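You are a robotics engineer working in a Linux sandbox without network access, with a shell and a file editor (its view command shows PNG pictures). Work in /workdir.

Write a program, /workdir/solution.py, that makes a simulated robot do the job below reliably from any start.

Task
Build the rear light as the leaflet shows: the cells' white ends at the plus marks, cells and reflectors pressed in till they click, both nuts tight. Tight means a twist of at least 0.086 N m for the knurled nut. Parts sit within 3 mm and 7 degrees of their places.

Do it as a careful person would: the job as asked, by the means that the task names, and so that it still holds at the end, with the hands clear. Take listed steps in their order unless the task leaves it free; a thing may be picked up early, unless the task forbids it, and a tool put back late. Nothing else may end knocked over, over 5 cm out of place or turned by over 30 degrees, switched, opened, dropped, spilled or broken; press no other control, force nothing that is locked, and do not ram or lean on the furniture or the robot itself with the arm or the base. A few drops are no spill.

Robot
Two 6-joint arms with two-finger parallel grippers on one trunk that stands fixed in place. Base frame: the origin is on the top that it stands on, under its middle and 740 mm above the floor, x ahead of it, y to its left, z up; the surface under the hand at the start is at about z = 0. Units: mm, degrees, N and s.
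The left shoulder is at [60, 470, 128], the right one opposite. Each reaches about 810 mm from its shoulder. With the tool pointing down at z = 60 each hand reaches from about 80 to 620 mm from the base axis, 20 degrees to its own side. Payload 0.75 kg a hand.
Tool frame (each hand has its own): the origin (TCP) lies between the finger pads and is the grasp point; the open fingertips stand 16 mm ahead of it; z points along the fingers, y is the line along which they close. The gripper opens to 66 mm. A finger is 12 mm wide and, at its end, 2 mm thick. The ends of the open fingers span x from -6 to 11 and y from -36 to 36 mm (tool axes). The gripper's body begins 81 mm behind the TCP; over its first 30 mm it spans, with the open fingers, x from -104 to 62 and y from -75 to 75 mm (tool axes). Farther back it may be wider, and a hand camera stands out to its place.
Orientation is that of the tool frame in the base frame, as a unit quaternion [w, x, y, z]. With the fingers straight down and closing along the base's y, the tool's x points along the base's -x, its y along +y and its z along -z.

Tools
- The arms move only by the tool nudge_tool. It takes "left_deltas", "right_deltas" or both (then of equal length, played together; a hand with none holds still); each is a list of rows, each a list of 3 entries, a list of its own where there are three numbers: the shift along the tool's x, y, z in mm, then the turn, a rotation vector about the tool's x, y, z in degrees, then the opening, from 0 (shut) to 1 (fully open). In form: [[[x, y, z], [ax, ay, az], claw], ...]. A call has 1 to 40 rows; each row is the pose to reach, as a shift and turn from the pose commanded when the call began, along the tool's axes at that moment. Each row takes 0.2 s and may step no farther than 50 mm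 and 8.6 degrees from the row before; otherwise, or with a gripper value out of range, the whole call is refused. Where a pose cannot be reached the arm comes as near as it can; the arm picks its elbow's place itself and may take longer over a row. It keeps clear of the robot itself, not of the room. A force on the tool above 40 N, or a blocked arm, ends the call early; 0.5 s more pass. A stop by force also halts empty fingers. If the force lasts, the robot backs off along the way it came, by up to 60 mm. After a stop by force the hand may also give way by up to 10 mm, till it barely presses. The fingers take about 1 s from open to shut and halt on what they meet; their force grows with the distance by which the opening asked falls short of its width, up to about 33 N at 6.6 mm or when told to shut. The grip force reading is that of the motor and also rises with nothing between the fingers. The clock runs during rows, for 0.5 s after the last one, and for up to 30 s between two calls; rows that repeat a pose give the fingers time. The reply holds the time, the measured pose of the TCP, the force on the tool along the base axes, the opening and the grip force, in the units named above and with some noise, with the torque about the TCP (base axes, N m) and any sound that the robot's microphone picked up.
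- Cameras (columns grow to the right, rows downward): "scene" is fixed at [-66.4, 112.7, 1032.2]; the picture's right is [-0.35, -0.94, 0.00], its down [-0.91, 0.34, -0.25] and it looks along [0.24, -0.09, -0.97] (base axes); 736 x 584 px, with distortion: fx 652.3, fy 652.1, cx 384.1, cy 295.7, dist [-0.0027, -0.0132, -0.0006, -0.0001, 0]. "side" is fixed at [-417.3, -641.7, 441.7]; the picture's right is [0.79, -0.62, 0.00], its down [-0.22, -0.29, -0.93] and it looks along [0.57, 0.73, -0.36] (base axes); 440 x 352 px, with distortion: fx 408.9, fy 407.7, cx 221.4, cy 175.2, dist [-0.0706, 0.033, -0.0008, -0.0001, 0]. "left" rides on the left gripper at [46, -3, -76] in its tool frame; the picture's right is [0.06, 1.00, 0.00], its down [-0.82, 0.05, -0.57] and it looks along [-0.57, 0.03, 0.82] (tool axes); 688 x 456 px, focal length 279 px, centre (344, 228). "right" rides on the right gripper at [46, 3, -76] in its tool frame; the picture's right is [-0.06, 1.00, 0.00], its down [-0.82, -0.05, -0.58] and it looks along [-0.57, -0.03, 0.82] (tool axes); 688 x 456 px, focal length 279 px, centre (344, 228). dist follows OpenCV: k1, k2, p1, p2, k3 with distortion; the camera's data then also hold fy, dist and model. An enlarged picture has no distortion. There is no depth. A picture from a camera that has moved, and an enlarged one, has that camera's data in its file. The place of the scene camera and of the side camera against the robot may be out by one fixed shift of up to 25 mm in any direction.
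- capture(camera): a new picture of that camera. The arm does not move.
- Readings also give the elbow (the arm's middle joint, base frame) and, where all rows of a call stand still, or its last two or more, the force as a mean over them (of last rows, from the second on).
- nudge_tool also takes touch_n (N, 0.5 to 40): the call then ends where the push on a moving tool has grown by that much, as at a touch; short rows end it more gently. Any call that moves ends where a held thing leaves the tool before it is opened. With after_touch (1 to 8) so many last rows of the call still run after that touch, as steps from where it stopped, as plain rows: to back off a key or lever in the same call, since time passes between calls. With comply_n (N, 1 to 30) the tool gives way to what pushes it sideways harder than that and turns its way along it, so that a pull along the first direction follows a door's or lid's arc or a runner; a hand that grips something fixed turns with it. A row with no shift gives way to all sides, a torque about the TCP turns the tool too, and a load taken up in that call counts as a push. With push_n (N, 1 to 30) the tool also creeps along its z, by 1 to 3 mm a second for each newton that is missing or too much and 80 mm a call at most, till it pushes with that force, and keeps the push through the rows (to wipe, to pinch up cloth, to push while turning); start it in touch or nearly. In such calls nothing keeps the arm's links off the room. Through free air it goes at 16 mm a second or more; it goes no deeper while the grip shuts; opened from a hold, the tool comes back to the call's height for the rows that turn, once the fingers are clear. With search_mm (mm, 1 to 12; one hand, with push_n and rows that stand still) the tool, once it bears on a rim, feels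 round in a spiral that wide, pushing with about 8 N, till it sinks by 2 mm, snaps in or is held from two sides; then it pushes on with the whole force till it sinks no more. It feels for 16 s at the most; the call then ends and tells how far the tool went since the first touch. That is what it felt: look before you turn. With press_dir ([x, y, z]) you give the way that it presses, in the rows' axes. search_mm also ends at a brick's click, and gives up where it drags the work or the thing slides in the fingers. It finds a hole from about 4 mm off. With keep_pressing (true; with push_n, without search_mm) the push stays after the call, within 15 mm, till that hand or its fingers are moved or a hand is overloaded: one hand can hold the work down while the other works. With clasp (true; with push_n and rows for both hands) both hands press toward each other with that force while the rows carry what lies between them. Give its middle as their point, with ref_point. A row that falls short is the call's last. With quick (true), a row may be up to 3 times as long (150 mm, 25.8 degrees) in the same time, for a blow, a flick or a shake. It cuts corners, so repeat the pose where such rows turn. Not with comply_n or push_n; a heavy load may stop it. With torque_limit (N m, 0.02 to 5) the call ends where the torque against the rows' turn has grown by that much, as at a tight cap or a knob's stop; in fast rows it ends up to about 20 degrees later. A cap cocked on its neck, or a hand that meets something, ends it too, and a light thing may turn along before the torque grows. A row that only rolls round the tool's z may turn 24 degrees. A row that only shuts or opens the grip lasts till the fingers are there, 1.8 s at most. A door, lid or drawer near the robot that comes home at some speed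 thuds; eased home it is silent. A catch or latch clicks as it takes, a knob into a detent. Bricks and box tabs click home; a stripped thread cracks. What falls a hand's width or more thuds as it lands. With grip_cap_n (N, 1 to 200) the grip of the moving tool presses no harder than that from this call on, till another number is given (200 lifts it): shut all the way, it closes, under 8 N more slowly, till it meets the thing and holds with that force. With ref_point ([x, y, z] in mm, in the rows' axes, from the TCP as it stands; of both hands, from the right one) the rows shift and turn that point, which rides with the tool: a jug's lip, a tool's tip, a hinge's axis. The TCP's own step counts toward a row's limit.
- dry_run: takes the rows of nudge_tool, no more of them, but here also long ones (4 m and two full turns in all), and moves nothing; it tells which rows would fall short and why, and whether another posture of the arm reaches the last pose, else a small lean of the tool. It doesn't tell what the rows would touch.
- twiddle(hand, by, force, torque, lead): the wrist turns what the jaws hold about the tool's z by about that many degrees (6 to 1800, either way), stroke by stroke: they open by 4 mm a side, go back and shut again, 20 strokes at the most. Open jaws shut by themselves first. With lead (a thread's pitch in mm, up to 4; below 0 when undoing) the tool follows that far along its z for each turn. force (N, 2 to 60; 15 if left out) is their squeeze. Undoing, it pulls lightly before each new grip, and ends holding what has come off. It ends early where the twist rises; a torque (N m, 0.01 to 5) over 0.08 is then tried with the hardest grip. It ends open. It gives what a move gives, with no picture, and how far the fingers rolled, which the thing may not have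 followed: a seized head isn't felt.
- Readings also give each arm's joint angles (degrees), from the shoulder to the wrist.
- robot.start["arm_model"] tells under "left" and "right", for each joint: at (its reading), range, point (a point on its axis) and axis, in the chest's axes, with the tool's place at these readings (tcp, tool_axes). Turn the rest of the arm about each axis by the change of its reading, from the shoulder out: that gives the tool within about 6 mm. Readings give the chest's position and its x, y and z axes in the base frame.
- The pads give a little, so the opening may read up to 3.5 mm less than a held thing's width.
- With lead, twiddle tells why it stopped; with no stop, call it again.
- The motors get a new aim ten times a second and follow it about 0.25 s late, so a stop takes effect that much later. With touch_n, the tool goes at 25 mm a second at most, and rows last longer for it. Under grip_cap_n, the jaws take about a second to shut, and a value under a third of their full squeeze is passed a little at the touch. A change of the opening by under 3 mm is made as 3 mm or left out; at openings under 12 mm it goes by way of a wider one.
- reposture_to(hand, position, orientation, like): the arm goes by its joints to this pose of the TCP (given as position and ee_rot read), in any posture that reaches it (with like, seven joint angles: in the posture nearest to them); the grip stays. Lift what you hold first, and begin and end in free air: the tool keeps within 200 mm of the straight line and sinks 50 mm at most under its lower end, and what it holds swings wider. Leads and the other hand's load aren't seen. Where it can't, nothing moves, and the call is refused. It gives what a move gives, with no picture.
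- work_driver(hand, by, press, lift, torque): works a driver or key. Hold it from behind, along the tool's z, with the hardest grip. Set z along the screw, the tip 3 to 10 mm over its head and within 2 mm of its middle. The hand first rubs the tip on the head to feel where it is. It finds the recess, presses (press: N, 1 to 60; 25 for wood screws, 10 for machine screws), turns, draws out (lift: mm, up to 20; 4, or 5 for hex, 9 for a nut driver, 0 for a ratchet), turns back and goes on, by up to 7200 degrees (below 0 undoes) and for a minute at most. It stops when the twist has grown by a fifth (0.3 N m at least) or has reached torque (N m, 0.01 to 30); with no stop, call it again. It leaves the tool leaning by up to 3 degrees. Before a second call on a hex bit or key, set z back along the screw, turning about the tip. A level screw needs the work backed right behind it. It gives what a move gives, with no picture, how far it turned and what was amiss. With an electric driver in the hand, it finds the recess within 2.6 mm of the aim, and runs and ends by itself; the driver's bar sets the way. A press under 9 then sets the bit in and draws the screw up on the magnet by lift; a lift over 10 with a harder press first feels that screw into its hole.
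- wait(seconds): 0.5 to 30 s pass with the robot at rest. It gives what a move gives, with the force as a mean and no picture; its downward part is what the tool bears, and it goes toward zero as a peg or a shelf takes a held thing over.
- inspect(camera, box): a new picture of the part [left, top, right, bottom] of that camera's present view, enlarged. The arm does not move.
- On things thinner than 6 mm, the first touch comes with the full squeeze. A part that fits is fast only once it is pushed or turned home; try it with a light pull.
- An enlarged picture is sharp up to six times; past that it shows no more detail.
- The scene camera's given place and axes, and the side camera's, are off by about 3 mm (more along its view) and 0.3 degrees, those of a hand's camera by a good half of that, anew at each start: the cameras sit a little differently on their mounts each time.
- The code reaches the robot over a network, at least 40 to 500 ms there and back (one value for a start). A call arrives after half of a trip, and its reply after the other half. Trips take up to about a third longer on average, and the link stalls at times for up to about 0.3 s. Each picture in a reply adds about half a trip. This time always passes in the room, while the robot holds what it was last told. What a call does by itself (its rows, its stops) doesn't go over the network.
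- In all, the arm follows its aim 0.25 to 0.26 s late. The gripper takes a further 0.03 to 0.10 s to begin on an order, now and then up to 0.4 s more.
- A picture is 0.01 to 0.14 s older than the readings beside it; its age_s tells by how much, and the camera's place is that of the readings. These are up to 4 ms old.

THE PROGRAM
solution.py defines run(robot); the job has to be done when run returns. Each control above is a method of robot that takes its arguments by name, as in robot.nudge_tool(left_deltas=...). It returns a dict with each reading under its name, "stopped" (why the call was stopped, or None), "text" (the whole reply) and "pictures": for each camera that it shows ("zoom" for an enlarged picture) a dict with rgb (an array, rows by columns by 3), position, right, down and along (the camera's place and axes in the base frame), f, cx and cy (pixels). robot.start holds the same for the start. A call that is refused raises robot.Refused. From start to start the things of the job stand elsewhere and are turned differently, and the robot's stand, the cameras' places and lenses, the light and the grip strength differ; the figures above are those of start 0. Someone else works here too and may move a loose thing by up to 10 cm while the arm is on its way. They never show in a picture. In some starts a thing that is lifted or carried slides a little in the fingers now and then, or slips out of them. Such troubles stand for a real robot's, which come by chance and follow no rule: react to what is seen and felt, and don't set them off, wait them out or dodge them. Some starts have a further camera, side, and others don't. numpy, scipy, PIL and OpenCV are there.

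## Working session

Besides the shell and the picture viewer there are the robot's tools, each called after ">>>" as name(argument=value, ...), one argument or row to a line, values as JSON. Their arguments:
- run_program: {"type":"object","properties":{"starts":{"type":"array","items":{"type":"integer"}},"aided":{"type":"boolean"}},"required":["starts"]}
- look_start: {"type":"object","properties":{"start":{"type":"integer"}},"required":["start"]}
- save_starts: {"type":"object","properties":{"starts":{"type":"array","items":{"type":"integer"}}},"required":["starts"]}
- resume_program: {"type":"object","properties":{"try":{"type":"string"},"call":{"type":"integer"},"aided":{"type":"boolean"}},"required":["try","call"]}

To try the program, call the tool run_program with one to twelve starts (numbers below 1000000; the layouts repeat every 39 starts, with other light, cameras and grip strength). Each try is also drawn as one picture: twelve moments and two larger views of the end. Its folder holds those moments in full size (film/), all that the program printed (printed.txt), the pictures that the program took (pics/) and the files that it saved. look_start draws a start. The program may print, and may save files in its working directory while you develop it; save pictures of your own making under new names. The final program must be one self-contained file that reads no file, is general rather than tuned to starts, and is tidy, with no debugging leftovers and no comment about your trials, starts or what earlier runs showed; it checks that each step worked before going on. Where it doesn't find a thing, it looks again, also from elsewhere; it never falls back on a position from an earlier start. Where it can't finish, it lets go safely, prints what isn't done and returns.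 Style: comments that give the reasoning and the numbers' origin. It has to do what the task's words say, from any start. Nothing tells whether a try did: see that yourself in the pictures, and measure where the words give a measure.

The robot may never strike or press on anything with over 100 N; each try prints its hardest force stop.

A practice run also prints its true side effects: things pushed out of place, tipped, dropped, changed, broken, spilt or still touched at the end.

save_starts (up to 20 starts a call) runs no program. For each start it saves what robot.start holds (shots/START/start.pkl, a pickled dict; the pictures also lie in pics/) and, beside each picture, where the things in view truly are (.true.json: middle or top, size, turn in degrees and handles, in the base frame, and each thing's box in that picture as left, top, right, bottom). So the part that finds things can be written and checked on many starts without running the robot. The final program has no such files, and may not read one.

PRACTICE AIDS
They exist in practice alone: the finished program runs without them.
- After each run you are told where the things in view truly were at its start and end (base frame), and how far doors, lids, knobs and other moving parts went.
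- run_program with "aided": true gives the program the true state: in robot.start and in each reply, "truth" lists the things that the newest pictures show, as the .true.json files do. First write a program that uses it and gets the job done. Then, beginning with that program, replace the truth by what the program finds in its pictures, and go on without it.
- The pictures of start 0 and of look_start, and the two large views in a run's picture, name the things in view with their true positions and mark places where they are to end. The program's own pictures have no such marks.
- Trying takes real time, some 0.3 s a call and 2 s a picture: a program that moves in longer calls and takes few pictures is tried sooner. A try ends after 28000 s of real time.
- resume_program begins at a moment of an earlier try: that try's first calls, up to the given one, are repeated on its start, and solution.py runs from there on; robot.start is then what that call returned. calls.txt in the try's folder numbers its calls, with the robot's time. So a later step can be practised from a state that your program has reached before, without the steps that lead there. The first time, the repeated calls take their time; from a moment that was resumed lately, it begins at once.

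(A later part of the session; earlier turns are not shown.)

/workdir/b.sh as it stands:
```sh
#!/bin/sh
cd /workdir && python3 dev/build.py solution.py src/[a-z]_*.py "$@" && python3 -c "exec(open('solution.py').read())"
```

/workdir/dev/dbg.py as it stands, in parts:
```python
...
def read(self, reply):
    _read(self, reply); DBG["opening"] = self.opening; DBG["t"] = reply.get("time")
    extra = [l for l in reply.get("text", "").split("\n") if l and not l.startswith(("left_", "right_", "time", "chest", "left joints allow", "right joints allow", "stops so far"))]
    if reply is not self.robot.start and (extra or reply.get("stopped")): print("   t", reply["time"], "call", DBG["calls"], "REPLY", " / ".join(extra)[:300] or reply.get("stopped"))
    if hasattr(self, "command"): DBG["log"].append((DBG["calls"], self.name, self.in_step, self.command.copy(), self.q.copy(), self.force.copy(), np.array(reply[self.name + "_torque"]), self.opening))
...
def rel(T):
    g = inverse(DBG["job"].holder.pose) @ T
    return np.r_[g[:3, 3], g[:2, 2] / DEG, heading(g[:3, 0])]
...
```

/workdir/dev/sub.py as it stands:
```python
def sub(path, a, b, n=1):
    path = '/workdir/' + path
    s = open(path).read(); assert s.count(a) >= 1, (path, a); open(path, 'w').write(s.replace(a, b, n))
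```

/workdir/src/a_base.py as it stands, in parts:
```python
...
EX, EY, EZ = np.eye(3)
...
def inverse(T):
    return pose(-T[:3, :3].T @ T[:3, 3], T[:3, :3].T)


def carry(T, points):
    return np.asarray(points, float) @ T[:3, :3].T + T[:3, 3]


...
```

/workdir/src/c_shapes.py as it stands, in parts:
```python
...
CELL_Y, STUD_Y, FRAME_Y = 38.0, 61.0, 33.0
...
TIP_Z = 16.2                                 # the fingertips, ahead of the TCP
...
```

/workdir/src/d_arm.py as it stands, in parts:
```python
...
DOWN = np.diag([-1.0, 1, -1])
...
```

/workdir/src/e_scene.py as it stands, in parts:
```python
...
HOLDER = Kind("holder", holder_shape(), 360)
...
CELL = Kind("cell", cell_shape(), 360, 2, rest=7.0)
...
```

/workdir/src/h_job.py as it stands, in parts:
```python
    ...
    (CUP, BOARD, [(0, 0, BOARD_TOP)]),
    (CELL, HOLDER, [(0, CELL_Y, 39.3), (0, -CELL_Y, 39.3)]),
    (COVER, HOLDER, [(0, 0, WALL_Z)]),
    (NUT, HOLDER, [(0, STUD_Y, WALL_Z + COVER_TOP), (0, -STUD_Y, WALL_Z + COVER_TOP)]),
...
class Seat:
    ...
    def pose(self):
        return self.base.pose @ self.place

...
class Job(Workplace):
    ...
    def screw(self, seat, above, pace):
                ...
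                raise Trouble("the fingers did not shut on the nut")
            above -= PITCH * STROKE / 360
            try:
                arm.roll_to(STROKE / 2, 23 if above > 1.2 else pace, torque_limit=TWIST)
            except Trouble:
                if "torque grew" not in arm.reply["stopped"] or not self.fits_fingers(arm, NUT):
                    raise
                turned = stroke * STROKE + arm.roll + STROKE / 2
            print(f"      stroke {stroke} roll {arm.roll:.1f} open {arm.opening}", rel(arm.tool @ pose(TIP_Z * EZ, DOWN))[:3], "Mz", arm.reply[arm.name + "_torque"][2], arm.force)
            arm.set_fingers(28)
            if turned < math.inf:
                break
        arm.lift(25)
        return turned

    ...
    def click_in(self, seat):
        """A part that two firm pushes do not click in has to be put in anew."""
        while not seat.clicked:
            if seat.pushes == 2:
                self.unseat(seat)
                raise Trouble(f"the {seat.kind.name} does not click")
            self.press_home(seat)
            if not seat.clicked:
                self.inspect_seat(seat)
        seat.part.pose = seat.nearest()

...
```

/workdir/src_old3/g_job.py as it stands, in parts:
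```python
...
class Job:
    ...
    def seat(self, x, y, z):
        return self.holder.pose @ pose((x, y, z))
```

```bash
cd /workdir && sed -n 60,140p runs/037_start43/printed.txt | cut -c1-190
```

```text
      lower d 0.0 push 6: part [ 0.31  0.05 38.34] tilt [ 0.04 -0.18] yaw 0.2 F [ 4.3 10.3 15.5] open 23.3
== make_fast mirror cup[318.   8.] | call 120 t 238.4 real 205
== inspect_seat mirror cup[318.   8.] | call 120 t 238.4 real 205
   [27] sight_holder holder share 0.97 n 333 strain 0.7 moved [ 0.07  0.24  0.16 -0.06  0.03 -0.01]
   [28] check_place cup share 1.00 n 127 strain 0.4 moved [ 0.23  0.3   0.06 -0.04  0.13  0.09]
   seat [ 0.27 -0.27 38.79 -0.11 -0.02  0.4 ] offset [0.26 0.04 0.14] ([310.0, 10.0, 44.0], -76.0, 0)
== step  | call 125 t 241.7 real 209
== take cell[335. 161.] | call 125 t 241.7 real 211
   [29] measure cell share 0.93 n 99 strain 0.6 moved [-0.28 -0.14  0.93  0.26  0.78 -1.09]
   [30] measure cell share 0.95 n 102 strain 0.2 moved [ 0.04 -0.1  -0.2   0.58  0.24 -0.3 ]
   come_down True calls 2 miss [0.6  0.69 0.33]
      lower d 6.0 push 0: tips [ 16.99 150.17  11.61] tilt [-0.01 -0.19] yaw -87.0 F [ 0.3 -1.2  4.9] open 24.1
      lower d 6.0 push 0: tips [ 16.46 150.51   4.24] tilt [ 0.06 -0.26] yaw -87.0 F [-0.2  0.3  3.9] open 24.1
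      lower d 1.2 push 0: tips [ 16.65 149.97   2.62] tilt [-0.02 -0.15] yaw -87.1 F [ 0.5 -0.4  4.5] open 24.1
   [31] check_hand cell share 1.00 n 72 strain 0.7 moved [ 0.13  0.04 -0.23 -0.06 -0.34  0.48]
   held left [ 2.34  0.12 11.31] lean 0 open 12.6
== put_in left cell[318.  46.] | call 142 t 279.6 real 235
   [32] check_hand cell share 1.00 n 72 strain 0.2 moved [-0.02  0.05 -0.15  0.35  0.09 -0.17]
   [33] sight_holder holder share 0.99 n 183 strain 0.9 moved [-0.42 -0.01 -0.05  0.03 -0.04 -0.01]
   come_down True calls 15 miss [0.64 2.01 0.66]
   [34] check_hand cell share 1.00 n 72 strain 0.2 moved [-0.    0.   -0.01  0.06  0.06 -0.15]
      lower d 6.0 push 0: part [ 0.76 37.73 50.08] tilt [ -0.43 -11.05] yaw -0.1 F [ 0.  -1.3  4.6] open 12.6
      lower d 6.0 push 0: part [ 1.26 38.22 45.44] tilt [ -0.45 -11.14] yaw -0.3 F [ 1.1 -0.5  4.8] open 12.6
      lower d 6.0 push 0: part [ 1.37 38.19 44.62] tilt [ -0.5  -11.05] yaw -0.1 F [ 0.6 -0.9 10.5] open 12.6
      lower d 0.0 push 3: part [ 1.43 38.19 44.61] tilt [ -0.42 -11.  ] yaw -0.1 F [-4.1  9.3  5.6] open 12.6
      lower d 0.0 push 6: part [ 1.38 38.2  44.54] tilt [ -0.08 -10.91] yaw 0.1 F [-3.9  6.7  8. ] open 12.6
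== make_fast cell[318.  46.] | call 171 t 320.5 real 265
== inspect_seat cell[318.  46.] | call 171 t 320.5 real 265
   [35] sight_holder holder share 0.98 n 250 strain 0.7 moved [-0.   -0.04 -0.    0.07 -0.06 -0.02]
   [36] check_place cell share 0.98 n 105 strain 1.6 moved [ 0.12  1.33  0.88 -0.36  0.06 -0.13]
   seat [  1.68  38.12  44.7   -0.36 -11.92   0.07] offset [1.69 5.4  0.39] ([311.0, 48.0, 45.0], -90.0, 10)
== press_home cell[318.  46.] | call 176 t 324.5 real 270
   come_down True calls 2 miss [0.86 0.42 0.13]
      lower d 6.0 push 0: tips [ 2.56 34.99 51.14] tilt [0.01 0.  ] yaw -58.8 F [ 2.1 -2.7  8.8] open 0.0
      lower d 6.0 push 0: tips [ 2.27 33.8  49.24] tilt [-0.17  0.3 ] yaw -59.0 F [-1.5  1.2 11.2] open 0.0
      lower d 0.0 push 3: tips [ 2.27 33.8  49.24] tilt [-0.17  0.3 ] yaw -59.0 F [0.3 0.1 8.8] open 0.0
      lower d 0.0 push 6: tips [ 1.74 34.   48.32] tilt [-0.08  0.33] yaw -58.9 F [ 2.1 -4.2 13.3] open 0.0
      lower d 5.4 push 6: tips [ 1.66 33.91 48.21] tilt [-0.23  0.61] yaw -58.9 F [-2.6  4.3 18.1] open 0.0
      lower d 0.0 push 9: tips [ 1.66 33.94 48.23] tilt [-0.15  0.31] yaw -58.9 F [-2.3  5.9 14. ] open 0.0
      lower d 0.0 push 12: tips [ 1.68 33.91 48.2 ] tilt [-0.14  0.28] yaw -58.9 F [ 3.1 -6.6 19.4] open 0.0
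      lower d 0.0 push 15: tips [ 1.68 33.91 48.11] tilt [-0.13  0.27] yaw -59.0 F [ 2.1 -5.2 23.3] open 0.0
      lower d 0.0 push 18: tips [ 1.62 33.95 48.11] tilt [-0.04  0.28] yaw -59.0 F [-4.1  6.1 20.9] open 0.0
      lower d 0.0 push 21: tips [ 1.54 33.92 48.11] tilt [-0.02  0.25] yaw -59.0 F [ 2.9 -4.1 29.1] open 0.0
      lower d 0.0 push 24: tips [ 1.52 33.86 48.01] tilt [-0.03  0.28] yaw -59.0 F [ 3.5 -6.5 32.7] open 0.0
      lower d 0.0 push 27: tips [ 1.5  33.82 48.03] tilt [-0.22  0.22] yaw -59.0 F [ 4.8 -7.9 37.3] open 0.0
== inspect_seat cell[318.  46.] | call 195 t 354.9 real 289
   [37] sight_holder holder share 0.93 n 274 strain 0.4 moved [-0.06  0.06 -0.09  0.   -0.03  0.01]
   [38] check_place cell share 0.74 n 79 strain 1.6 moved [-0.39 -0.85  0.76 -0.82  0.2   1.79]
   seat [  1.2   38.14  43.51  -2.06 -11.91  -1.27] offset [1.21 4.21 2.23] ([311.0, 48.0, 42.0], -88.0, 19)
== press_home cell[318.  46.] | call 201 t 358.8 real 293
   come_down True calls 2 miss [0.83 0.03 0.2 ]
      lower d 6.0 push 0: tips [ 1.78 35.58 48.42] tilt [-0.05  0.13] yaw -58.6 F [ 1.  -0.5  6.8] open 0.0
      lower d 6.0 push 0: tips [ 1.7  35.42 48.32] tilt [-0.14  0.29] yaw -58.6 F [ 1.4 -1.4 16.1] open 0.0
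      lower d 0.0 push 3: tips [ 1.79 35.42 48.32] tilt [-0.15  0.3 ] yaw -58.7 F [-0.9  4.2  8.9] open 0.0
      lower d 0.0 push 6: tips [ 1.7  35.45 48.32] tilt [-0.07  0.17] yaw -58.8 F [-0.5  2.8 11.3] open 0.0
      lower d 0.0 push 9: tips [ 1.74 35.48 48.32] tilt [0.02 0.18] yaw -58.8 F [ 1.5 -2.4 16.2] open 0.0
      lower d 0.0 push 12: tips [ 1.64 35.39 48.3 ] tilt [0.06 0.11] yaw -58.9 F [ 2.4 -2.9 19.2] open 0.0
      lower d 0.0 push 15: tips [ 1.66 35.35 48.19] tilt [0.04 0.14] yaw -58.8 F [ 0.9 -0.4 22.8] open 0.0
      lower d 0.0 push 18: tips [ 1.71 35.36 48.23] tilt [-0.13  0.05] yaw -58.9 F [ 0.  -0.5 24.3] open 0.0
      lower d 0.0 push 21: tips [ 1.62 35.36 48.13] tilt [-0.12  0.04] yaw -58.9 F [-0.4  0.9 27.5] open 0.0
      lower d 0.0 push 24: tips [ 1.61 35.27 48.13] tilt [-0.12  0.05] yaw -58.9 F [ 2.9 -5.  32. ] open 0.0
      lower d 0.0 push 27: tips [ 1.6  35.29 48.13] tilt [-0.13  0.07] yaw -58.9 F [ 4.5 -6.6 35.8] open 0.0
== inspect_seat cell[318.  46.] | call 219 t 386.3 real 309
   [39] sight_holder holder share 0.93 n 274 strain 0.8 moved [-0.35 -0.03 -0.1   0.   -0.03 -0.01]
   [40] check_place cell share 0.97 n 104 strain 2.3 moved [-0.1  -0.31  0.99 -1.9   2.47  0.97]
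   seat [  1.28  37.97  42.34  -5.05 -11.88  -0.66] offset [1.28 3.04 5.07] ([311.0, 48.0, 42.0], -88.0, 19)
the cell does not click; trying again
== recover  | call 225 t 391.2 real 314
== step  | call 228 t 397.0 real 316
== take cell[319.  46.] | call 228 t 397.0 real 327
   [41] measure cell share 0.95 n 95 strain 0.5 moved [-0.22  0.12  0.51 -2.36  0.84 -0.95]
   [42] measure cell share 0.95 n 102 strain 0.2 moved [ 0.21  0.14  0.44  0.01 -0.01  0.01]
   come_down True calls 11 miss [0.65 0.49 0.28]
      lower d 6.0 push 0: tips [ 4.07 39.51 49.83] tilt [ -7.3  -12.07] yaw 0.3 F [2. 2. 4.] open 18.9
      lower d 6.0 push 0: tips [ 4.12 39.68 43.42] tilt [ -7.3 -12.1] yaw 0.3 F [1.6 2.9 5. ] open 18.9
      lower d 5.3 push 0: tips [ 3.98 39.85 38.21] tilt [ -7.32 -12.19] yaw 0.3 F [0.8 1.3 4.4] open 18.9
   [43] check_hand cell share 1.00 n 73 strain 0.6 moved [ 0.02 -0.41 -0.71  0.11 -0.02  0.01]
   held right [ 1.38  0.06 10.94] lean 14 open 12.6
== put_in right cell[318.  46.] | call 252 t 454.6 real 362
   [44] check_hand cell share 1.00 n 71 strain 0.1 moved [ 0.02 -0.02  0.03 -0.06 -0.02  0.05]
   [45] sight_holder holder share 0.98 n 175 strain 1.0 moved [-0.31  0.36  0.14 -0.03 -0.04 -0.01]
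```

```bash
cd /workdir && cat dev/pe.py; ls runs | tail -40
```

```text
import re,sys,glob,numpy as np
np.set_printoptions(linewidth=200,suppress=True,precision=2)
kind=sys.argv[1]
for d in sys.argv[2:]:
    L=open(d+'/printed.txt').read().split('\n')
    for i,l in enumerate(L):
        if l.startswith('== put_in') and kind in l:
            rows=[]; res=None
            for m in L[i+1:]:
                if m.startswith('== put_in') or m.startswith('== step') or m.startswith('== recover'): break
                g=re.search(r'lower d.*part \[(.*?)\] tilt \[(.*?)\] yaw (\S+) F \[(.*?)\]',m)
                if g: rows.append(np.r_[np.fromstring(g[1],sep=' '),(float(g[3])+90)%180-90,np.fromstring(g[4],sep=' ')[2]])
                g=re.search(r'seat \[(.*?)\]',m)
                if g: res=np.fromstring(g[1],sep=' '); break
            if not rows: continue
            rows=np.array(rows)
            free=[r for r in rows if r[4]<6.5]
            print(d[5:],l.split()[2],'first',rows[0][[0,1,3]],'last free',(free[-1] if free else rows[0])[:4],'end',rows[-1][:4],'seen',None if res is None else np.r_[res[:3],(res[5]+90)%180-90])
013_start3
013_start7
013_start8
014_start20
015_start0
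016_start1
017_start1
018_start1
019_start1
020_start1
021_start1
022_start1
023_start1
023_start12
024_start1
025_start1
026_start1
027_start17
027_start5
027_start8
028_start47
028_start55
028_start57
028_start58
028_start72
028_start76
029_start55
030_start55
031_start55
032_start55
033_start55
034_start55
035_start47
035_start55
035_start76
036_start55
037_start41
037_start43
037_start45
037_start55
```

```bash
cd /workdir && python3 dev/pe.py cell runs/02[7-8]* runs/03[3-7]*; echo; python3 dev/pe.py cover runs/03[3-7]*; grep -c "cell does not click" runs/0[23]*/printed.txt | grep -v ":0"
```

```text
027_start17 left first [ 0.7  37.79  0.3 ] last free [ 0.72 37.65 40.64  0.1 ] end [ 0.72 37.65 40.64  0.1 ] seen [ 0.66 37.62 41.78 -0.11]
027_start17 left first [  0.76 -38.12  -0.2 ] last free [  0.17 -38.12  41.25  -0.3 ] end [  0.17 -38.12  41.25  -0.3 ] seen [ -0.16 -37.76  41.89  -0.01]
027_start5 right first [  0.27 -36.69   0.2 ] last free [  0.27 -36.69  46.55   0.2 ] end [ -0.33 -36.79  40.41   0.  ] seen [  0.18 -37.37  40.89   0.08]
027_start5 left first [-0.01 37.57  0.  ] last free [-0.01 37.57 46.41  0.  ] end [ 0.45 37.41 42.38  0.1 ] seen [ 0.33 37.72 44.11 -0.02]
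027_start8 left first [  0.05 -37.74   0.  ] last free [  0.51 -37.43  44.73  -0.1 ] end [  0.54 -37.33  44.65  -0.1 ] seen [  0.24 -37.84  45.45   0.07]
027_start8 left first [ 0.32 37.83 -0.1 ] last free [ 0.32 37.83 46.78 -0.1 ] end [ 0.8  38.01 41.75 -0.5 ] seen [-0.25 37.59 43.5  -0.89]
028_start47 left first [-0.64 37.82 -0.1 ] last free [-0.64 37.82 46.47 -0.1 ] end [-0.08 38.07 43.1  -0.1 ] seen [-0.43 37.78 43.41  0.08]
028_start47 left first [  0.2  -38.05   0.  ] last free [ -1.56 -36.91  46.37   0.6 ] end [ -1.51 -36.9   45.77   0.6 ] seen None
028_start47 right first [  0.1  -37.68  -0.1 ] last free [  0.1  -37.68  46.68  -0.1 ] end [  0.81 -38.13  41.44  -0.3 ] seen [ -0.18 -37.55  41.1   -0.11]
028_start55 left first [  1.65 -38.51   0.4 ] last free [ -3.59 -34.56  44.86  -0.2 ] end [ -3.6  -34.66  44.67  -0.3 ] seen None
028_start55 left first [ -0.89 -38.5   -2.3 ] last free [ -0.95 -35.11  54.84  -1.9 ] end [ -1.31 -35.    54.43  -1.7 ] seen None
028_start55 left first [-0.6  39.74  0.2 ] last free [-0.6  39.74 46.35  0.2 ] end [-1.19 37.87 39.63  0.5 ] seen [-1.13 37.91 40.15  0.16]
028_start57 left first [ -0.06 -38.46   0.3 ] last free [ -0.06 -38.46  47.96   0.3 ] end [  1.   -37.62  42.65   0.2 ] seen [  1.27 -37.7   42.98  -0.02]
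028_start57 left first [ 0.5 38.3  0.1] last free [ 0.5  38.3  45.57  0.1 ] end [ 0.51 38.43 39.06  0.1 ] seen [ 0.78 38.16 39.19  0.07]
028_start58 left first [-0.42 37.67  0.  ] last free [-0.42 37.67 45.26  0.  ] end [-0.51 37.91 39.03  0.1 ] seen [ 0.03 38.11 38.95  0.16]
028_start58 left first [  0.04 -38.4    0.4 ] last free [  0.02 -37.98  39.02   0.  ] end [  0.02 -37.98  39.02   0.  ] seen [  0.36 -37.95  39.05  -0.06]
028_start72 left first [ 0.44 37.64  0.2 ] last free [ 0.44 37.64 48.15  0.2 ] end [ 0.93 37.81 40.07  0.  ] seen [ 0.83 38.17 40.31 -0.04]
028_start72 left first [  0.7  -37.66   0.4 ] last free [  1.25 -38.4   41.41   0.1 ] end [  1.18 -38.46  39.62   0.1 ] seen [  1.   -38.07  39.47  -0.07]
028_start76 left first [-0.54 38.5   0.3 ] last free [-0.54 38.5  46.36  0.3 ] end [-0.58 38.64 40.23  0.1 ] seen [-0.77 38.04 39.61  0.11]
028_start76 left first [ -0.03 -38.06  -0.1 ] last free [  0.67 -38.    44.27   0.  ] end [  0.71 -38.    43.98   0.  ] seen [  0.57 -38.33  43.97  -0.07]
033_start55 left first [ -0.24 -38.08  -0.6 ] last free [  0.41 -38.16  39.7   -0.3 ] end [  0.41 -38.16  39.7   -0.3 ] seen [  0.81 -38.13  39.88  -0.02]
033_start55 left first [-0.74 38.26  0.  ] last free [-0.14 38.2  38.44 -0.1 ] end [-0.14 38.2  38.44 -0.1 ] seen [ 0.01 37.79 38.68  0.12]
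035_start47 left first [ -0.17 -37.8    0.4 ] last free [  0.41 -38.    45.34   0.7 ] end [  0.41 -37.99  45.25   0.7 ] seen [ -0.08 -38.42  44.44  -0.06]
035_start47 left first [ 0.08 38.35 -0.3 ] last free [ 0.08 38.35 47.05 -0.3 ] end [ 0.51 38.07 43.39 -0.1 ] seen [ 0.44 37.81 43.62  0.01]
035_start55 left first [ -0.21 -38.22  -0.2 ] last free [  0.23 -38.05  42.99   0.  ] end [  0.24 -38.23  42.5   -0.1 ] seen [ -0.2  -38.09  41.78  -0.02]
035_start55 left first [-0.15 37.79 -0.3 ] last free [-0.05 38.   41.25 -0.1 ] end [-0.31 37.96 38.43 -0.1 ] seen [-0.02 37.85 38.98  0.09]
035_start76 left first [-0.12 37.93  0.3 ] last free [ 0.07 38.3  45.54  0.3 ] end [ 0.6  38.31 39.09  0.3 ] seen [ 0.5  38.17 39.1   0.12]
035_start76 left first [  0.25 -38.17  -0.1 ] last free [  0.77 -38.17  43.25  -0.1 ] end [  0.79 -38.33  43.16  -0.1 ] seen [  0.87 -38.07  43.52  -0.08]
037_start41 left first [-0.45 38.03 -0.5 ] last free [-0.45 38.03 46.   -0.5 ] end [-0.37 37.74 38.59 -0.1 ] seen [-0.62 37.71 38.92 -0.02]
037_start41 left first [ -0.13 -37.85   0.  ] last free [  0.21 -38.19  43.51   0.  ] end [  0.18 -38.07  42.89   0.  ] seen [  0.07 -38.26  43.51   0.  ]
037_start43 left first [ 0.76 37.73 -0.1 ] last free [ 1.43 38.19 44.61 -0.1 ] end [ 1.38 38.2  44.54  0.1 ] seen [ 1.68 38.12 44.7   0.07]
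037_start43 right first [-0.24 37.93  0.  ] last free [ 0.28 37.81 40.68  0.1 ] end [-0.03 38.06 39.7   0.1 ] seen [ 0.49 38.21 39.17  0.11]
037_start43 left first [  0.29 -37.19  -0.1 ] last free [  0.29 -37.19  45.49  -0.1 ] end [  0.95 -37.43  43.06  -0.1 ] seen [  1.2  -37.72  43.29  -0.09]
037_start45 left first [-0.2  37.57  0.  ] last free [-0.2  37.57 45.88  0.  ] end [ 0.3  37.83 38.66 -0.2 ] seen [ 0.28 37.69 39.29 -0.01]
037_start45 left first [ -0.21 -37.45  -0.3 ] last free [  0.67 -37.69  43.36  -0.1 ] end [  0.5  -37.63  43.22  -0.1 ] seen [  0.6  -38.02  43.74  -0.06]
037_start55 left first [  0.04 -37.64  -0.3 ] last free [  0.18 -38.15  40.82  -0.3 ] end [  0.25 -38.32  39.11  -0.3 ] seen [  0.3  -38.25  38.93  -0.16]
037_start55 left first [ 0.82 37.86 -0.3 ] last free [ 0.84 37.71 44.04  0.  ] end [ 0.9  37.66 44.04  0.1 ] seen [ 2.18 37.95 44.24  0.02]
037_start55 right first [-0.15 37.93  0.2 ] last free [-0.15 37.93 45.82  0.2 ] end [ 0.42 37.73 43.73  0.  ] seen [ 0.29 38.22 43.81  0.06]

033_start55 right first [ 0.84 -0.02 -0.2 ] last free [ 0.95 -0.6  46.85 -0.6 ] end [ 0.42 -0.8  45.    0.2 ] seen None
033_start55 right first [0.11 0.46 0.  ] last free [-0.36 -0.37 50.39  0.  ] end [ 0.56  0.38 43.83  0.2 ] seen None
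033_start55 right first [-0.01 -0.56  0.  ] last free [ 0.55 -0.28 43.04  0.1 ] end [ 0.88 -0.03 42.63 -0.2 ] seen None
033_start55 right first [-0.22 -0.42 -0.3 ] last free [ 0.55 -0.27 46.94 -0.4 ] end [ 0.69  0.1  44.14 -0.2 ] seen None
033_start55 right first [ 0.33  0.67 -0.2 ] last free [ 0.47  0.47 43.8   0.  ] end [ 0.5   0.41 43.66 -0.1 ] seen None
033_start55 right first [ 0.56 -0.63  0.  ] last free [ 1.67 -0.43 38.08 -0.2 ] end [ 1.68 -0.53 37.68 -0.2 ] seen [ 0.36 -0.56 37.78 -0.17]
035_start47 right first [-0.34 -0.34  0.  ] last free [-0.01 -0.36 37.33  0.1 ] end [ 0.05 -0.23 37.23  0.1 ] seen [-0.67 -0.21 37.55  0.05]
035_start55 right first [ 0.04 -0.03 -0.1 ] last free [-0.26 -0.63 41.69 -0.1 ] end [ 0.18 -0.67 37.66 -0.2 ] seen [-0.4  -0.01 37.35 -0.17]
035_start76 right first [-0.58 -0.81  0.3 ] last free [-0.58 -0.81 45.5   0.3 ] end [-0.23 -0.22 42.82  0.2 ] seen None
035_start76 right first [ 0.11  0.28 -0.1 ] last free [ 0.49  1.03 38.44  0.1 ] end [ 0.59  1.05 37.64  0.1 ] seen [-0.12  0.29 37.82  0.02]
037_start41 right first [ 0.32  0.23 -0.2 ] last free [ 0.12 -0.35 40.07 -0.2 ] end [ 0.61 -0.22 37.39 -0.3 ] seen [-0.   -0.44 37.81 -0.17]
037_start43 right first [-0.3 -0.8 -0.2] last free [-0.3 -0.8 46.1 -0.2] end [-0.78 -0.33 44.18  0.3 ] seen None
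037_start43 right first [-0.01  0.57  0.1 ] last free [-0.95 -1.1  47.14  0.  ] end [-0.94 -0.42 43.9   0.  ] seen None
037_start43 right first [ 0.04 -0.66 -0.1 ] last free [-0.29 -0.48 37.96  0.1 ] end [-0.42 -0.44 37.75  0.1 ] seen [-0.63 -0.3  37.45  0.22]
037_start45 right first [-0.52  0.88 -0.1 ] last free [-0.52  0.88 48.79 -0.1 ] end [-0.65  0.36 42.36  0.2 ] seen None
037_start45 right first [-0.32 -0.41  0.1 ] last free [-0.26 -0.15 37.8   0.1 ] end [-0.19 -0.09 37.41  0.1 ] seen [-0.07 -0.24 37.26  0.03]
037_start55 right first [ 0.08 -0.76 -0.3 ] last free [ 0.13 -0.62 39.64 -0.4 ] end [ 0.7  -0.11 37.33 -0.5 ] seen [ 0.36  0.12 37.61 -0.39]
runs/027_start8/printed.txt:1
runs/037_start43/printed.txt:1
runs/037_start55/printed.txt:1
```

```bash
cd /workdir && sed -n 188,245p runs/037_start43/printed.txt | cut -c1-190; echo ......; sed -n 128,170p runs/037_start45/printed.txt | cut -c1-190
```

```text
== take cover[ 441. -317.] | call 332 t 577.7 real 441
   [57] measure cover share 0.86 n 158 strain 0.8 moved [ 0.68  0.48  0.65 -0.36  0.06 -0.03]
   [58] measure cover share 0.88 n 161 strain 0.8 moved [ 0.   -0.12  0.23 -0.42  0.01  0.02]
   come_down True calls 3 miss [ 0.72 -0.15  0.21]
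      lower d 6.0 push 0: tips [ 125.23 -327.96   17.23] tilt [-0.31 -0.04] yaw -57.7 F [2.8 0.4 4.1] open 65.9
      lower d 6.0 push 0: tips [ 125.32 -328.08   11.75] tilt [-0.27  0.06] yaw -57.6 F [ 0.5 -0.3  4. ] open 65.9
      lower d 6.0 push 0: tips [ 124.76 -328.33    5.94] tilt [-0.22  0.08] yaw -57.7 F [ 0.2 -0.3  4.6] open 65.9
      lower d 2.9 push 0: tips [ 125.28 -328.06    3.82] tilt [-0.3   0.04] yaw -57.7 F [1.2 0.9 5.8] open 65.9
      lower d 1.0 push 0: tips [ 125.06 -328.17    3.62] tilt [-0.28  0.05] yaw -57.7 F [0.8 0.3 4.3] open 65.9
      lower d 0.0 push 3: tips [ 124.15 -328.41    1.69] tilt [-0.02  0.16] yaw -57.7 F [0.9 0.  3.6] open 65.9
   [59] check_hand cover share 0.82 n 134 strain 0.4 moved [-0.11 -0.39 -0.38 -0.36 -0.07 -0.  ]
   held right [ 2.71 -0.08 17.42] lean 1 open 57.0
== put_in right cover[318.   8.] | call 351 t 614.0 real 463
   [60] check_hand cover share 0.89 n 145 strain 0.2 moved [ 0.09 -0.01 -0.02  0.07  0.07  0.01]
   [61] sight_holder holder share 0.00 n 0 strain 0.0 moved [0. 0. 0. 0. 0. 0.]
   come_down True calls 5 miss [ 0.44 -0.76  0.18]
   [62] check_hand cover share 0.88 n 143 strain 0.1 moved [-0.01  0.    0.04 -0.03 -0.01 -0.03]
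      lower d 6.0 push 0: part [-0.3 -0.8 46.1] tilt [-0.04  0.08] yaw 179.8 F [0.6 1.5 3.9] open 57.0
      lower d 6.0 push 0: part [ 0.08 -0.08 45.05] tilt [-0.33 -0.02] yaw 179.2 F [ 0.7  3.1 11.3] open 57.0
      lower d 0.0 push 3: part [-0.33 -0.06 44.55] tilt [-0.23 -0.06] yaw 179.6 F [ 3.1  9.5 10.4] open 57.0
      lower d 0.0 push 6: part [-0.78 -0.33 44.18] tilt [-0.21  0.16] yaw -179.7 F [ 2.   4.8 11.9] open 57.0
the cover does not go in; trying again
== recover  | call 366 t 636.3 real 482
== step  | call 369 t 642.0 real 486
== put_in right cover[318.   8.] | call 369 t 642.0 real 486
   [63] check_hand cover share 0.88 n 146 strain 0.6 moved [-0.02 -0.19 -0.27  2.41 -0.26 -0.1 ]
   [64] sight_holder holder share 0.00 n 0 strain 0.0 moved [0. 0. 0. 0. 0. 0.]
   come_down True calls 11 miss [0.54 0.09 0.28]
   [65] check_hand cover share 0.88 n 146 strain 0.1 moved [-0.02 -0.    0.01  0.   -0.01 -0.03]
      lower d 6.0 push 0: part [-0.01  0.57 49.73] tilt [-0.4  -0.31] yaw -179.9 F [1.  2.1 4.1] open 57.0
      lower d 0.0 push 3: part [-0.95 -1.1  47.14] tilt [-0.14  0.25] yaw 180.0 F [-5.1 -8.9 -0.6] open 57.0
      lower d 6.0 push 3: part [-1.14 -0.57 44.23] tilt [-0.33  0.25] yaw -179.9 F [ 2.   3.  11.2] open 57.0
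      lower d 0.0 push 6: part [-0.94 -0.42 43.9 ] tilt [-0.4   0.17] yaw -180.0 F [ 4.5  7.7 10.5] open 57.0
the cover does not go in; trying again
== recover  | call 390 t 668.6 real 507
== step  | call 393 t 674.3 real 512
== put_in right cover[318.   8.] | call 393 t 674.3 real 512
   [66] check_hand cover share 0.85 n 143 strain 0.7 moved [-0.03 -0.15 -0.2   2.51 -0.3  -0.16]
   [67] sight_holder holder share 0.00 n 0 strain 0.0 moved [0. 0. 0. 0. 0. 0.]
   come_down True calls 13 miss [0.4  1.53 0.29]
   [68] check_hand cover share 0.84 n 142 strain 0.1 moved [-0.03  0.02 -0.05  0.03 -0.02 -0.  ]
      lower d 6.0 push 0: part [ 0.04 -0.66 48.83] tilt [-0.25 -0.3 ] yaw 179.9 F [0.9 2.8 4. ] open 57.0
      lower d 6.0 push 0: part [-0.34 -0.7  43.65] tilt [-0.24 -0.28] yaw 179.9 F [1.5 2.4 3.3] open 57.0
      lower d 6.0 push 0: part [-0.37 -0.53 38.94] tilt [-0.38 -0.29] yaw -179.9 F [2.4 3.8 4.4] open 57.0
      lower d 2.5 push 0: part [-0.27 -0.45 38.12] tilt [-0.4 -0.3] yaw -179.9 F [-1.8 -3.6  3.1] open 57.0
      lower d 0.0 push 3: part [-0.29 -0.48 37.96] tilt [-0.36 -0.24] yaw -179.9 F [-0.6 -1.7  5.1] open 57.0
      lower d 0.0 push 6: part [-0.42 -0.44 37.75] tilt [-0.27 -0.25] yaw -179.9 F [1.1 0.3 9.4] open 57.0
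== make_fast cover[318.   8.] | call 421 t 708.7 real 539
== inspect_seat cover[318.   8.] | call 421 t 708.7 real 539
   [69] sight_holder holder share 0.94 n 77 strain 0.7 moved [ 0.23 -0.08 -0.22  0.02  0.01  0.04]
   [70] check_place cover share 0.86 n 150 strain 0.7 moved [ 0.57 -0.41 -0.01 -0.19  0.12 -0.2 ]
   seat [  -0.63   -0.3    37.45   -0.03   -0.18 -179.78] offset [ 0.7  -0.45  0.29] ([310.0, 9.0, 49.0], -90.0, 0)
== step  | call 426 t 712.1 real 543
== take knurled nut[141.  44.] | call 434 t 712.1 real 549
   [71] measure nut share 0.98 n 92 strain 0.3 moved [-0.48  0.13  0.35  0.05 -0.01 -0.01]
   [72] measure nut share 1.00 n 95 strain 0.3 moved [ 0.16  0.16 -0.09  0.05 -0.07 -0.05]
   come_down True calls 2 miss [0.3  0.68 0.41]
      lower d 6.0 push 0: tips [-174.56   36.26    9.2 ] tilt [0.18 0.09] yaw 0.1 F [-0.3 -0.3  4.1] open 27.4
......
   [46] measure cover share 0.84 n 153 strain 0.4 moved [ 0.07  0.18  0.   -0.18 -0.03 -0.04]
   come_down True calls 2 miss [0.5  0.06 0.05]
      lower d 6.0 push 0: tips [  33.9  -297.91   17.07] tilt [-0.12  0.02] yaw 29.4 F [2.1 0.7 5. ] open 66.0
      lower d 6.0 push 0: tips [  34.35 -297.53   11.1 ] tilt [-0.11 -0.01] yaw 29.0 F [1.2 1.1 5. ] open 66.0
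      lower d 6.0 push 0: tips [  34.35 -297.72    5.57] tilt [-0.19  0.05] yaw 29.0 F [1.5 1.7 4.6] open 66.0
      lower d 2.6 push 0: tips [  33.6  -298.36    2.97] tilt [-0.14  0.08] yaw 29.1 F [1.5 1.9 5. ] open 66.0
   [47] check_hand cover share 0.86 n 143 strain 0.4 moved [-0.04 -0.15  0.41 -0.16 -0.17  0.05]
   held right [ 1.31 -0.05 19.38] lean 0 open 56.9
== put_in right cover[260.  58.] | call 237 t 491.9 real 369
   [48] check_hand cover share 0.86 n 144 strain 0.2 moved [ 0.04  0.01 -0.14  0.09  0.09  0.09]
   [49] sight_holder holder share 0.00 n 0 strain 0.0 moved [0. 0. 0. 0. 0. 0.]
   come_down True calls 9 miss [0.59 1.82 0.19]
   [50] check_hand cover share 0.86 n 144 strain 0.1 moved [-0.02  0.   -0.07  0.04 -0.   -0.01]
      lower d 6.0 push 0: part [-0.52  0.88 48.79] tilt [ 0.03 -0.17] yaw 179.9 F [1.7 3.6 4.1] open 56.9
      lower d 6.0 push 0: part [-0.72  0.35 45.56] tilt [ 0.   -0.01] yaw 179.7 F [ 0.  -0.7  8.6] open 56.9
      lower d 6.0 push 0: part [-0.45  0.51 43.96] tilt [-0.17 -0.21] yaw 179.7 F [ 5.7 14.5 14. ] open 56.9
      lower d 0.0 push 3: part [-0.45  0.53 43.75] tilt [-0.18 -0.23] yaw 179.7 F [ 4.3 14.6 11.9] open 56.9
      lower d 0.0 push 6: part [-0.67  0.39 42.94] tilt [-0.16 -0.09] yaw -179.8 F [ 5.1 13.6 15.3] open 56.9
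      lower d 6.0 push 6: part [-0.65  0.36 42.36] tilt [-0.29 -0.43] yaw -179.8 F [ 3.3  9.3 20.8] open 56.9
the cover does not go in; trying again
== recover  | call 258 t 526.4 real 392
== step  | call 261 t 532.9 real 396
== put_in right cover[260.  58.] | call 261 t 532.9 real 397
   [51] check_hand cover share 0.84 n 142 strain 1.1 moved [-0.07 -0.4  -0.37  4.21 -0.53 -0.22]
   [52] sight_holder holder share 0.00 n 0 strain 0.0 moved [0. 0. 0. 0. 0. 0.]
   come_down True calls 6 miss [ 0.44 -0.86  0.39]
   [53] check_hand cover share 0.82 n 139 strain 0.1 moved [-0.02 -0.01 -0.12  0.04 -0.05 -0.05]
      lower d 6.0 push 0: part [-0.32 -0.41 44.02] tilt [-0.06 -0.12] yaw -179.9 F [1.4 4.5 3.5] open 56.9
      lower d 6.0 push 0: part [-0.26 -0.15 37.8 ] tilt [-0.08 -0.17] yaw -179.9 F [0.4 4.3 4. ] open 56.9
      lower d 1.4 push 0: part [-0.26 -0.17 37.41] tilt [-0.07 -0.14] yaw -179.9 F [2.5 5.4 8.2] open 56.9
      lower d 0.0 push 3: part [-0.23 -0.15 37.32] tilt [-0.08 -0.24] yaw -179.9 F [-2.  -4.4  6.9] open 56.9
      lower d 0.0 push 6: part [-0.19 -0.09 37.41] tilt [-0.14 -0.39] yaw -179.9 F [ 0.7  3.  11.5] open 56.9
== make_fast cover[260.  58.] | call 282 t 564.0 real 418
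== inspect_seat cover[260.  58.] | call 282 t 564.0 real 418
   [54] sight_holder holder share 0.91 n 71 strain 0.9 moved [ 0.15 -0.37 -0.01  0.03 -0.    0.06]
   [55] check_place cover share 0.88 n 154 strain 0.4 moved [ 0.03 -0.43  0.22 -0.04  0.04 -0.01]
   seat [  -0.07   -0.24   37.26    0.03   -0.01 -179.97] offset [ 0.25 -0.64  0.05] ([260.0, 59.0, 49.0], -90.0, 0)
== step  | call 288 t 569.6 real 422
== take knurled nut[171. -50.] | call 509 t 569.6 real 539
   [56] measure nut share 0.92 n 87 strain 0.4 moved [ 0.35  0.17  0.47 -0.01  0.01  0.01]
   [57] measure nut share 0.99 n 94 strain 0.3 moved [ 0.21 -0.03  0.31 -0.04  0.05  0.04]
   come_down True calls 2 miss [0.21 1.06 0.17]
      lower d 6.0 push 0: tips [ -86.79 -106.85    9.84] tilt [-0.03 -0.11] yaw -0.1 F [1.2 3.3 4.3] open 27.9
```

```bash
cd /workdir && cp -r src src_old7 && cat > /tmp/e.py <<'EOF'
exec(open('dev/sub.py').read())
sub('src/h_job.py', '''            print(f"      stroke {stroke} roll {arm.roll:.1f} open {arm.opening}", rel(arm.tool @ pose(TIP_Z * EZ, DOWN))[:3], "Mz", arm.reply[arm.name + "_torque"][2], arm.force)
''', '')
sub('src/h_job.py', '''    (CELL, HOLDER, [(0, CELL_Y, 39.3), (0, -CELL_Y, 39.3)]),
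''', '''    # A little toward minus: a cell creeps the other way by that much as it sinks between the tabs.
    (CELL, HOLDER, [(-0.4, CELL_Y, 39.3), (-0.4, -CELL_Y, 39.3)]),
''')
sub('src/h_job.py', '''        """A part that two firm pushes do not click in has to be put in anew."""
        while not seat.clicked:
            if seat.pushes == 2:
''', '''        """A part that two firm pushes do not click in has to be put in anew. So has a cell that lies
        more than 1.5 mm toward plus: its nub rests on the contact tab."""
        while not seat.clicked:
            on_tab = seat.kind is CELL and carry(inverse(seat.base.pose), seat.part.pose[:3, 3])[0] > 1.5
            if seat.pushes == 2 or on_tab:
''')
EOF
python3 /tmp/e.py && ./b.sh dev/dbg.py
```

```text
(no output)
```

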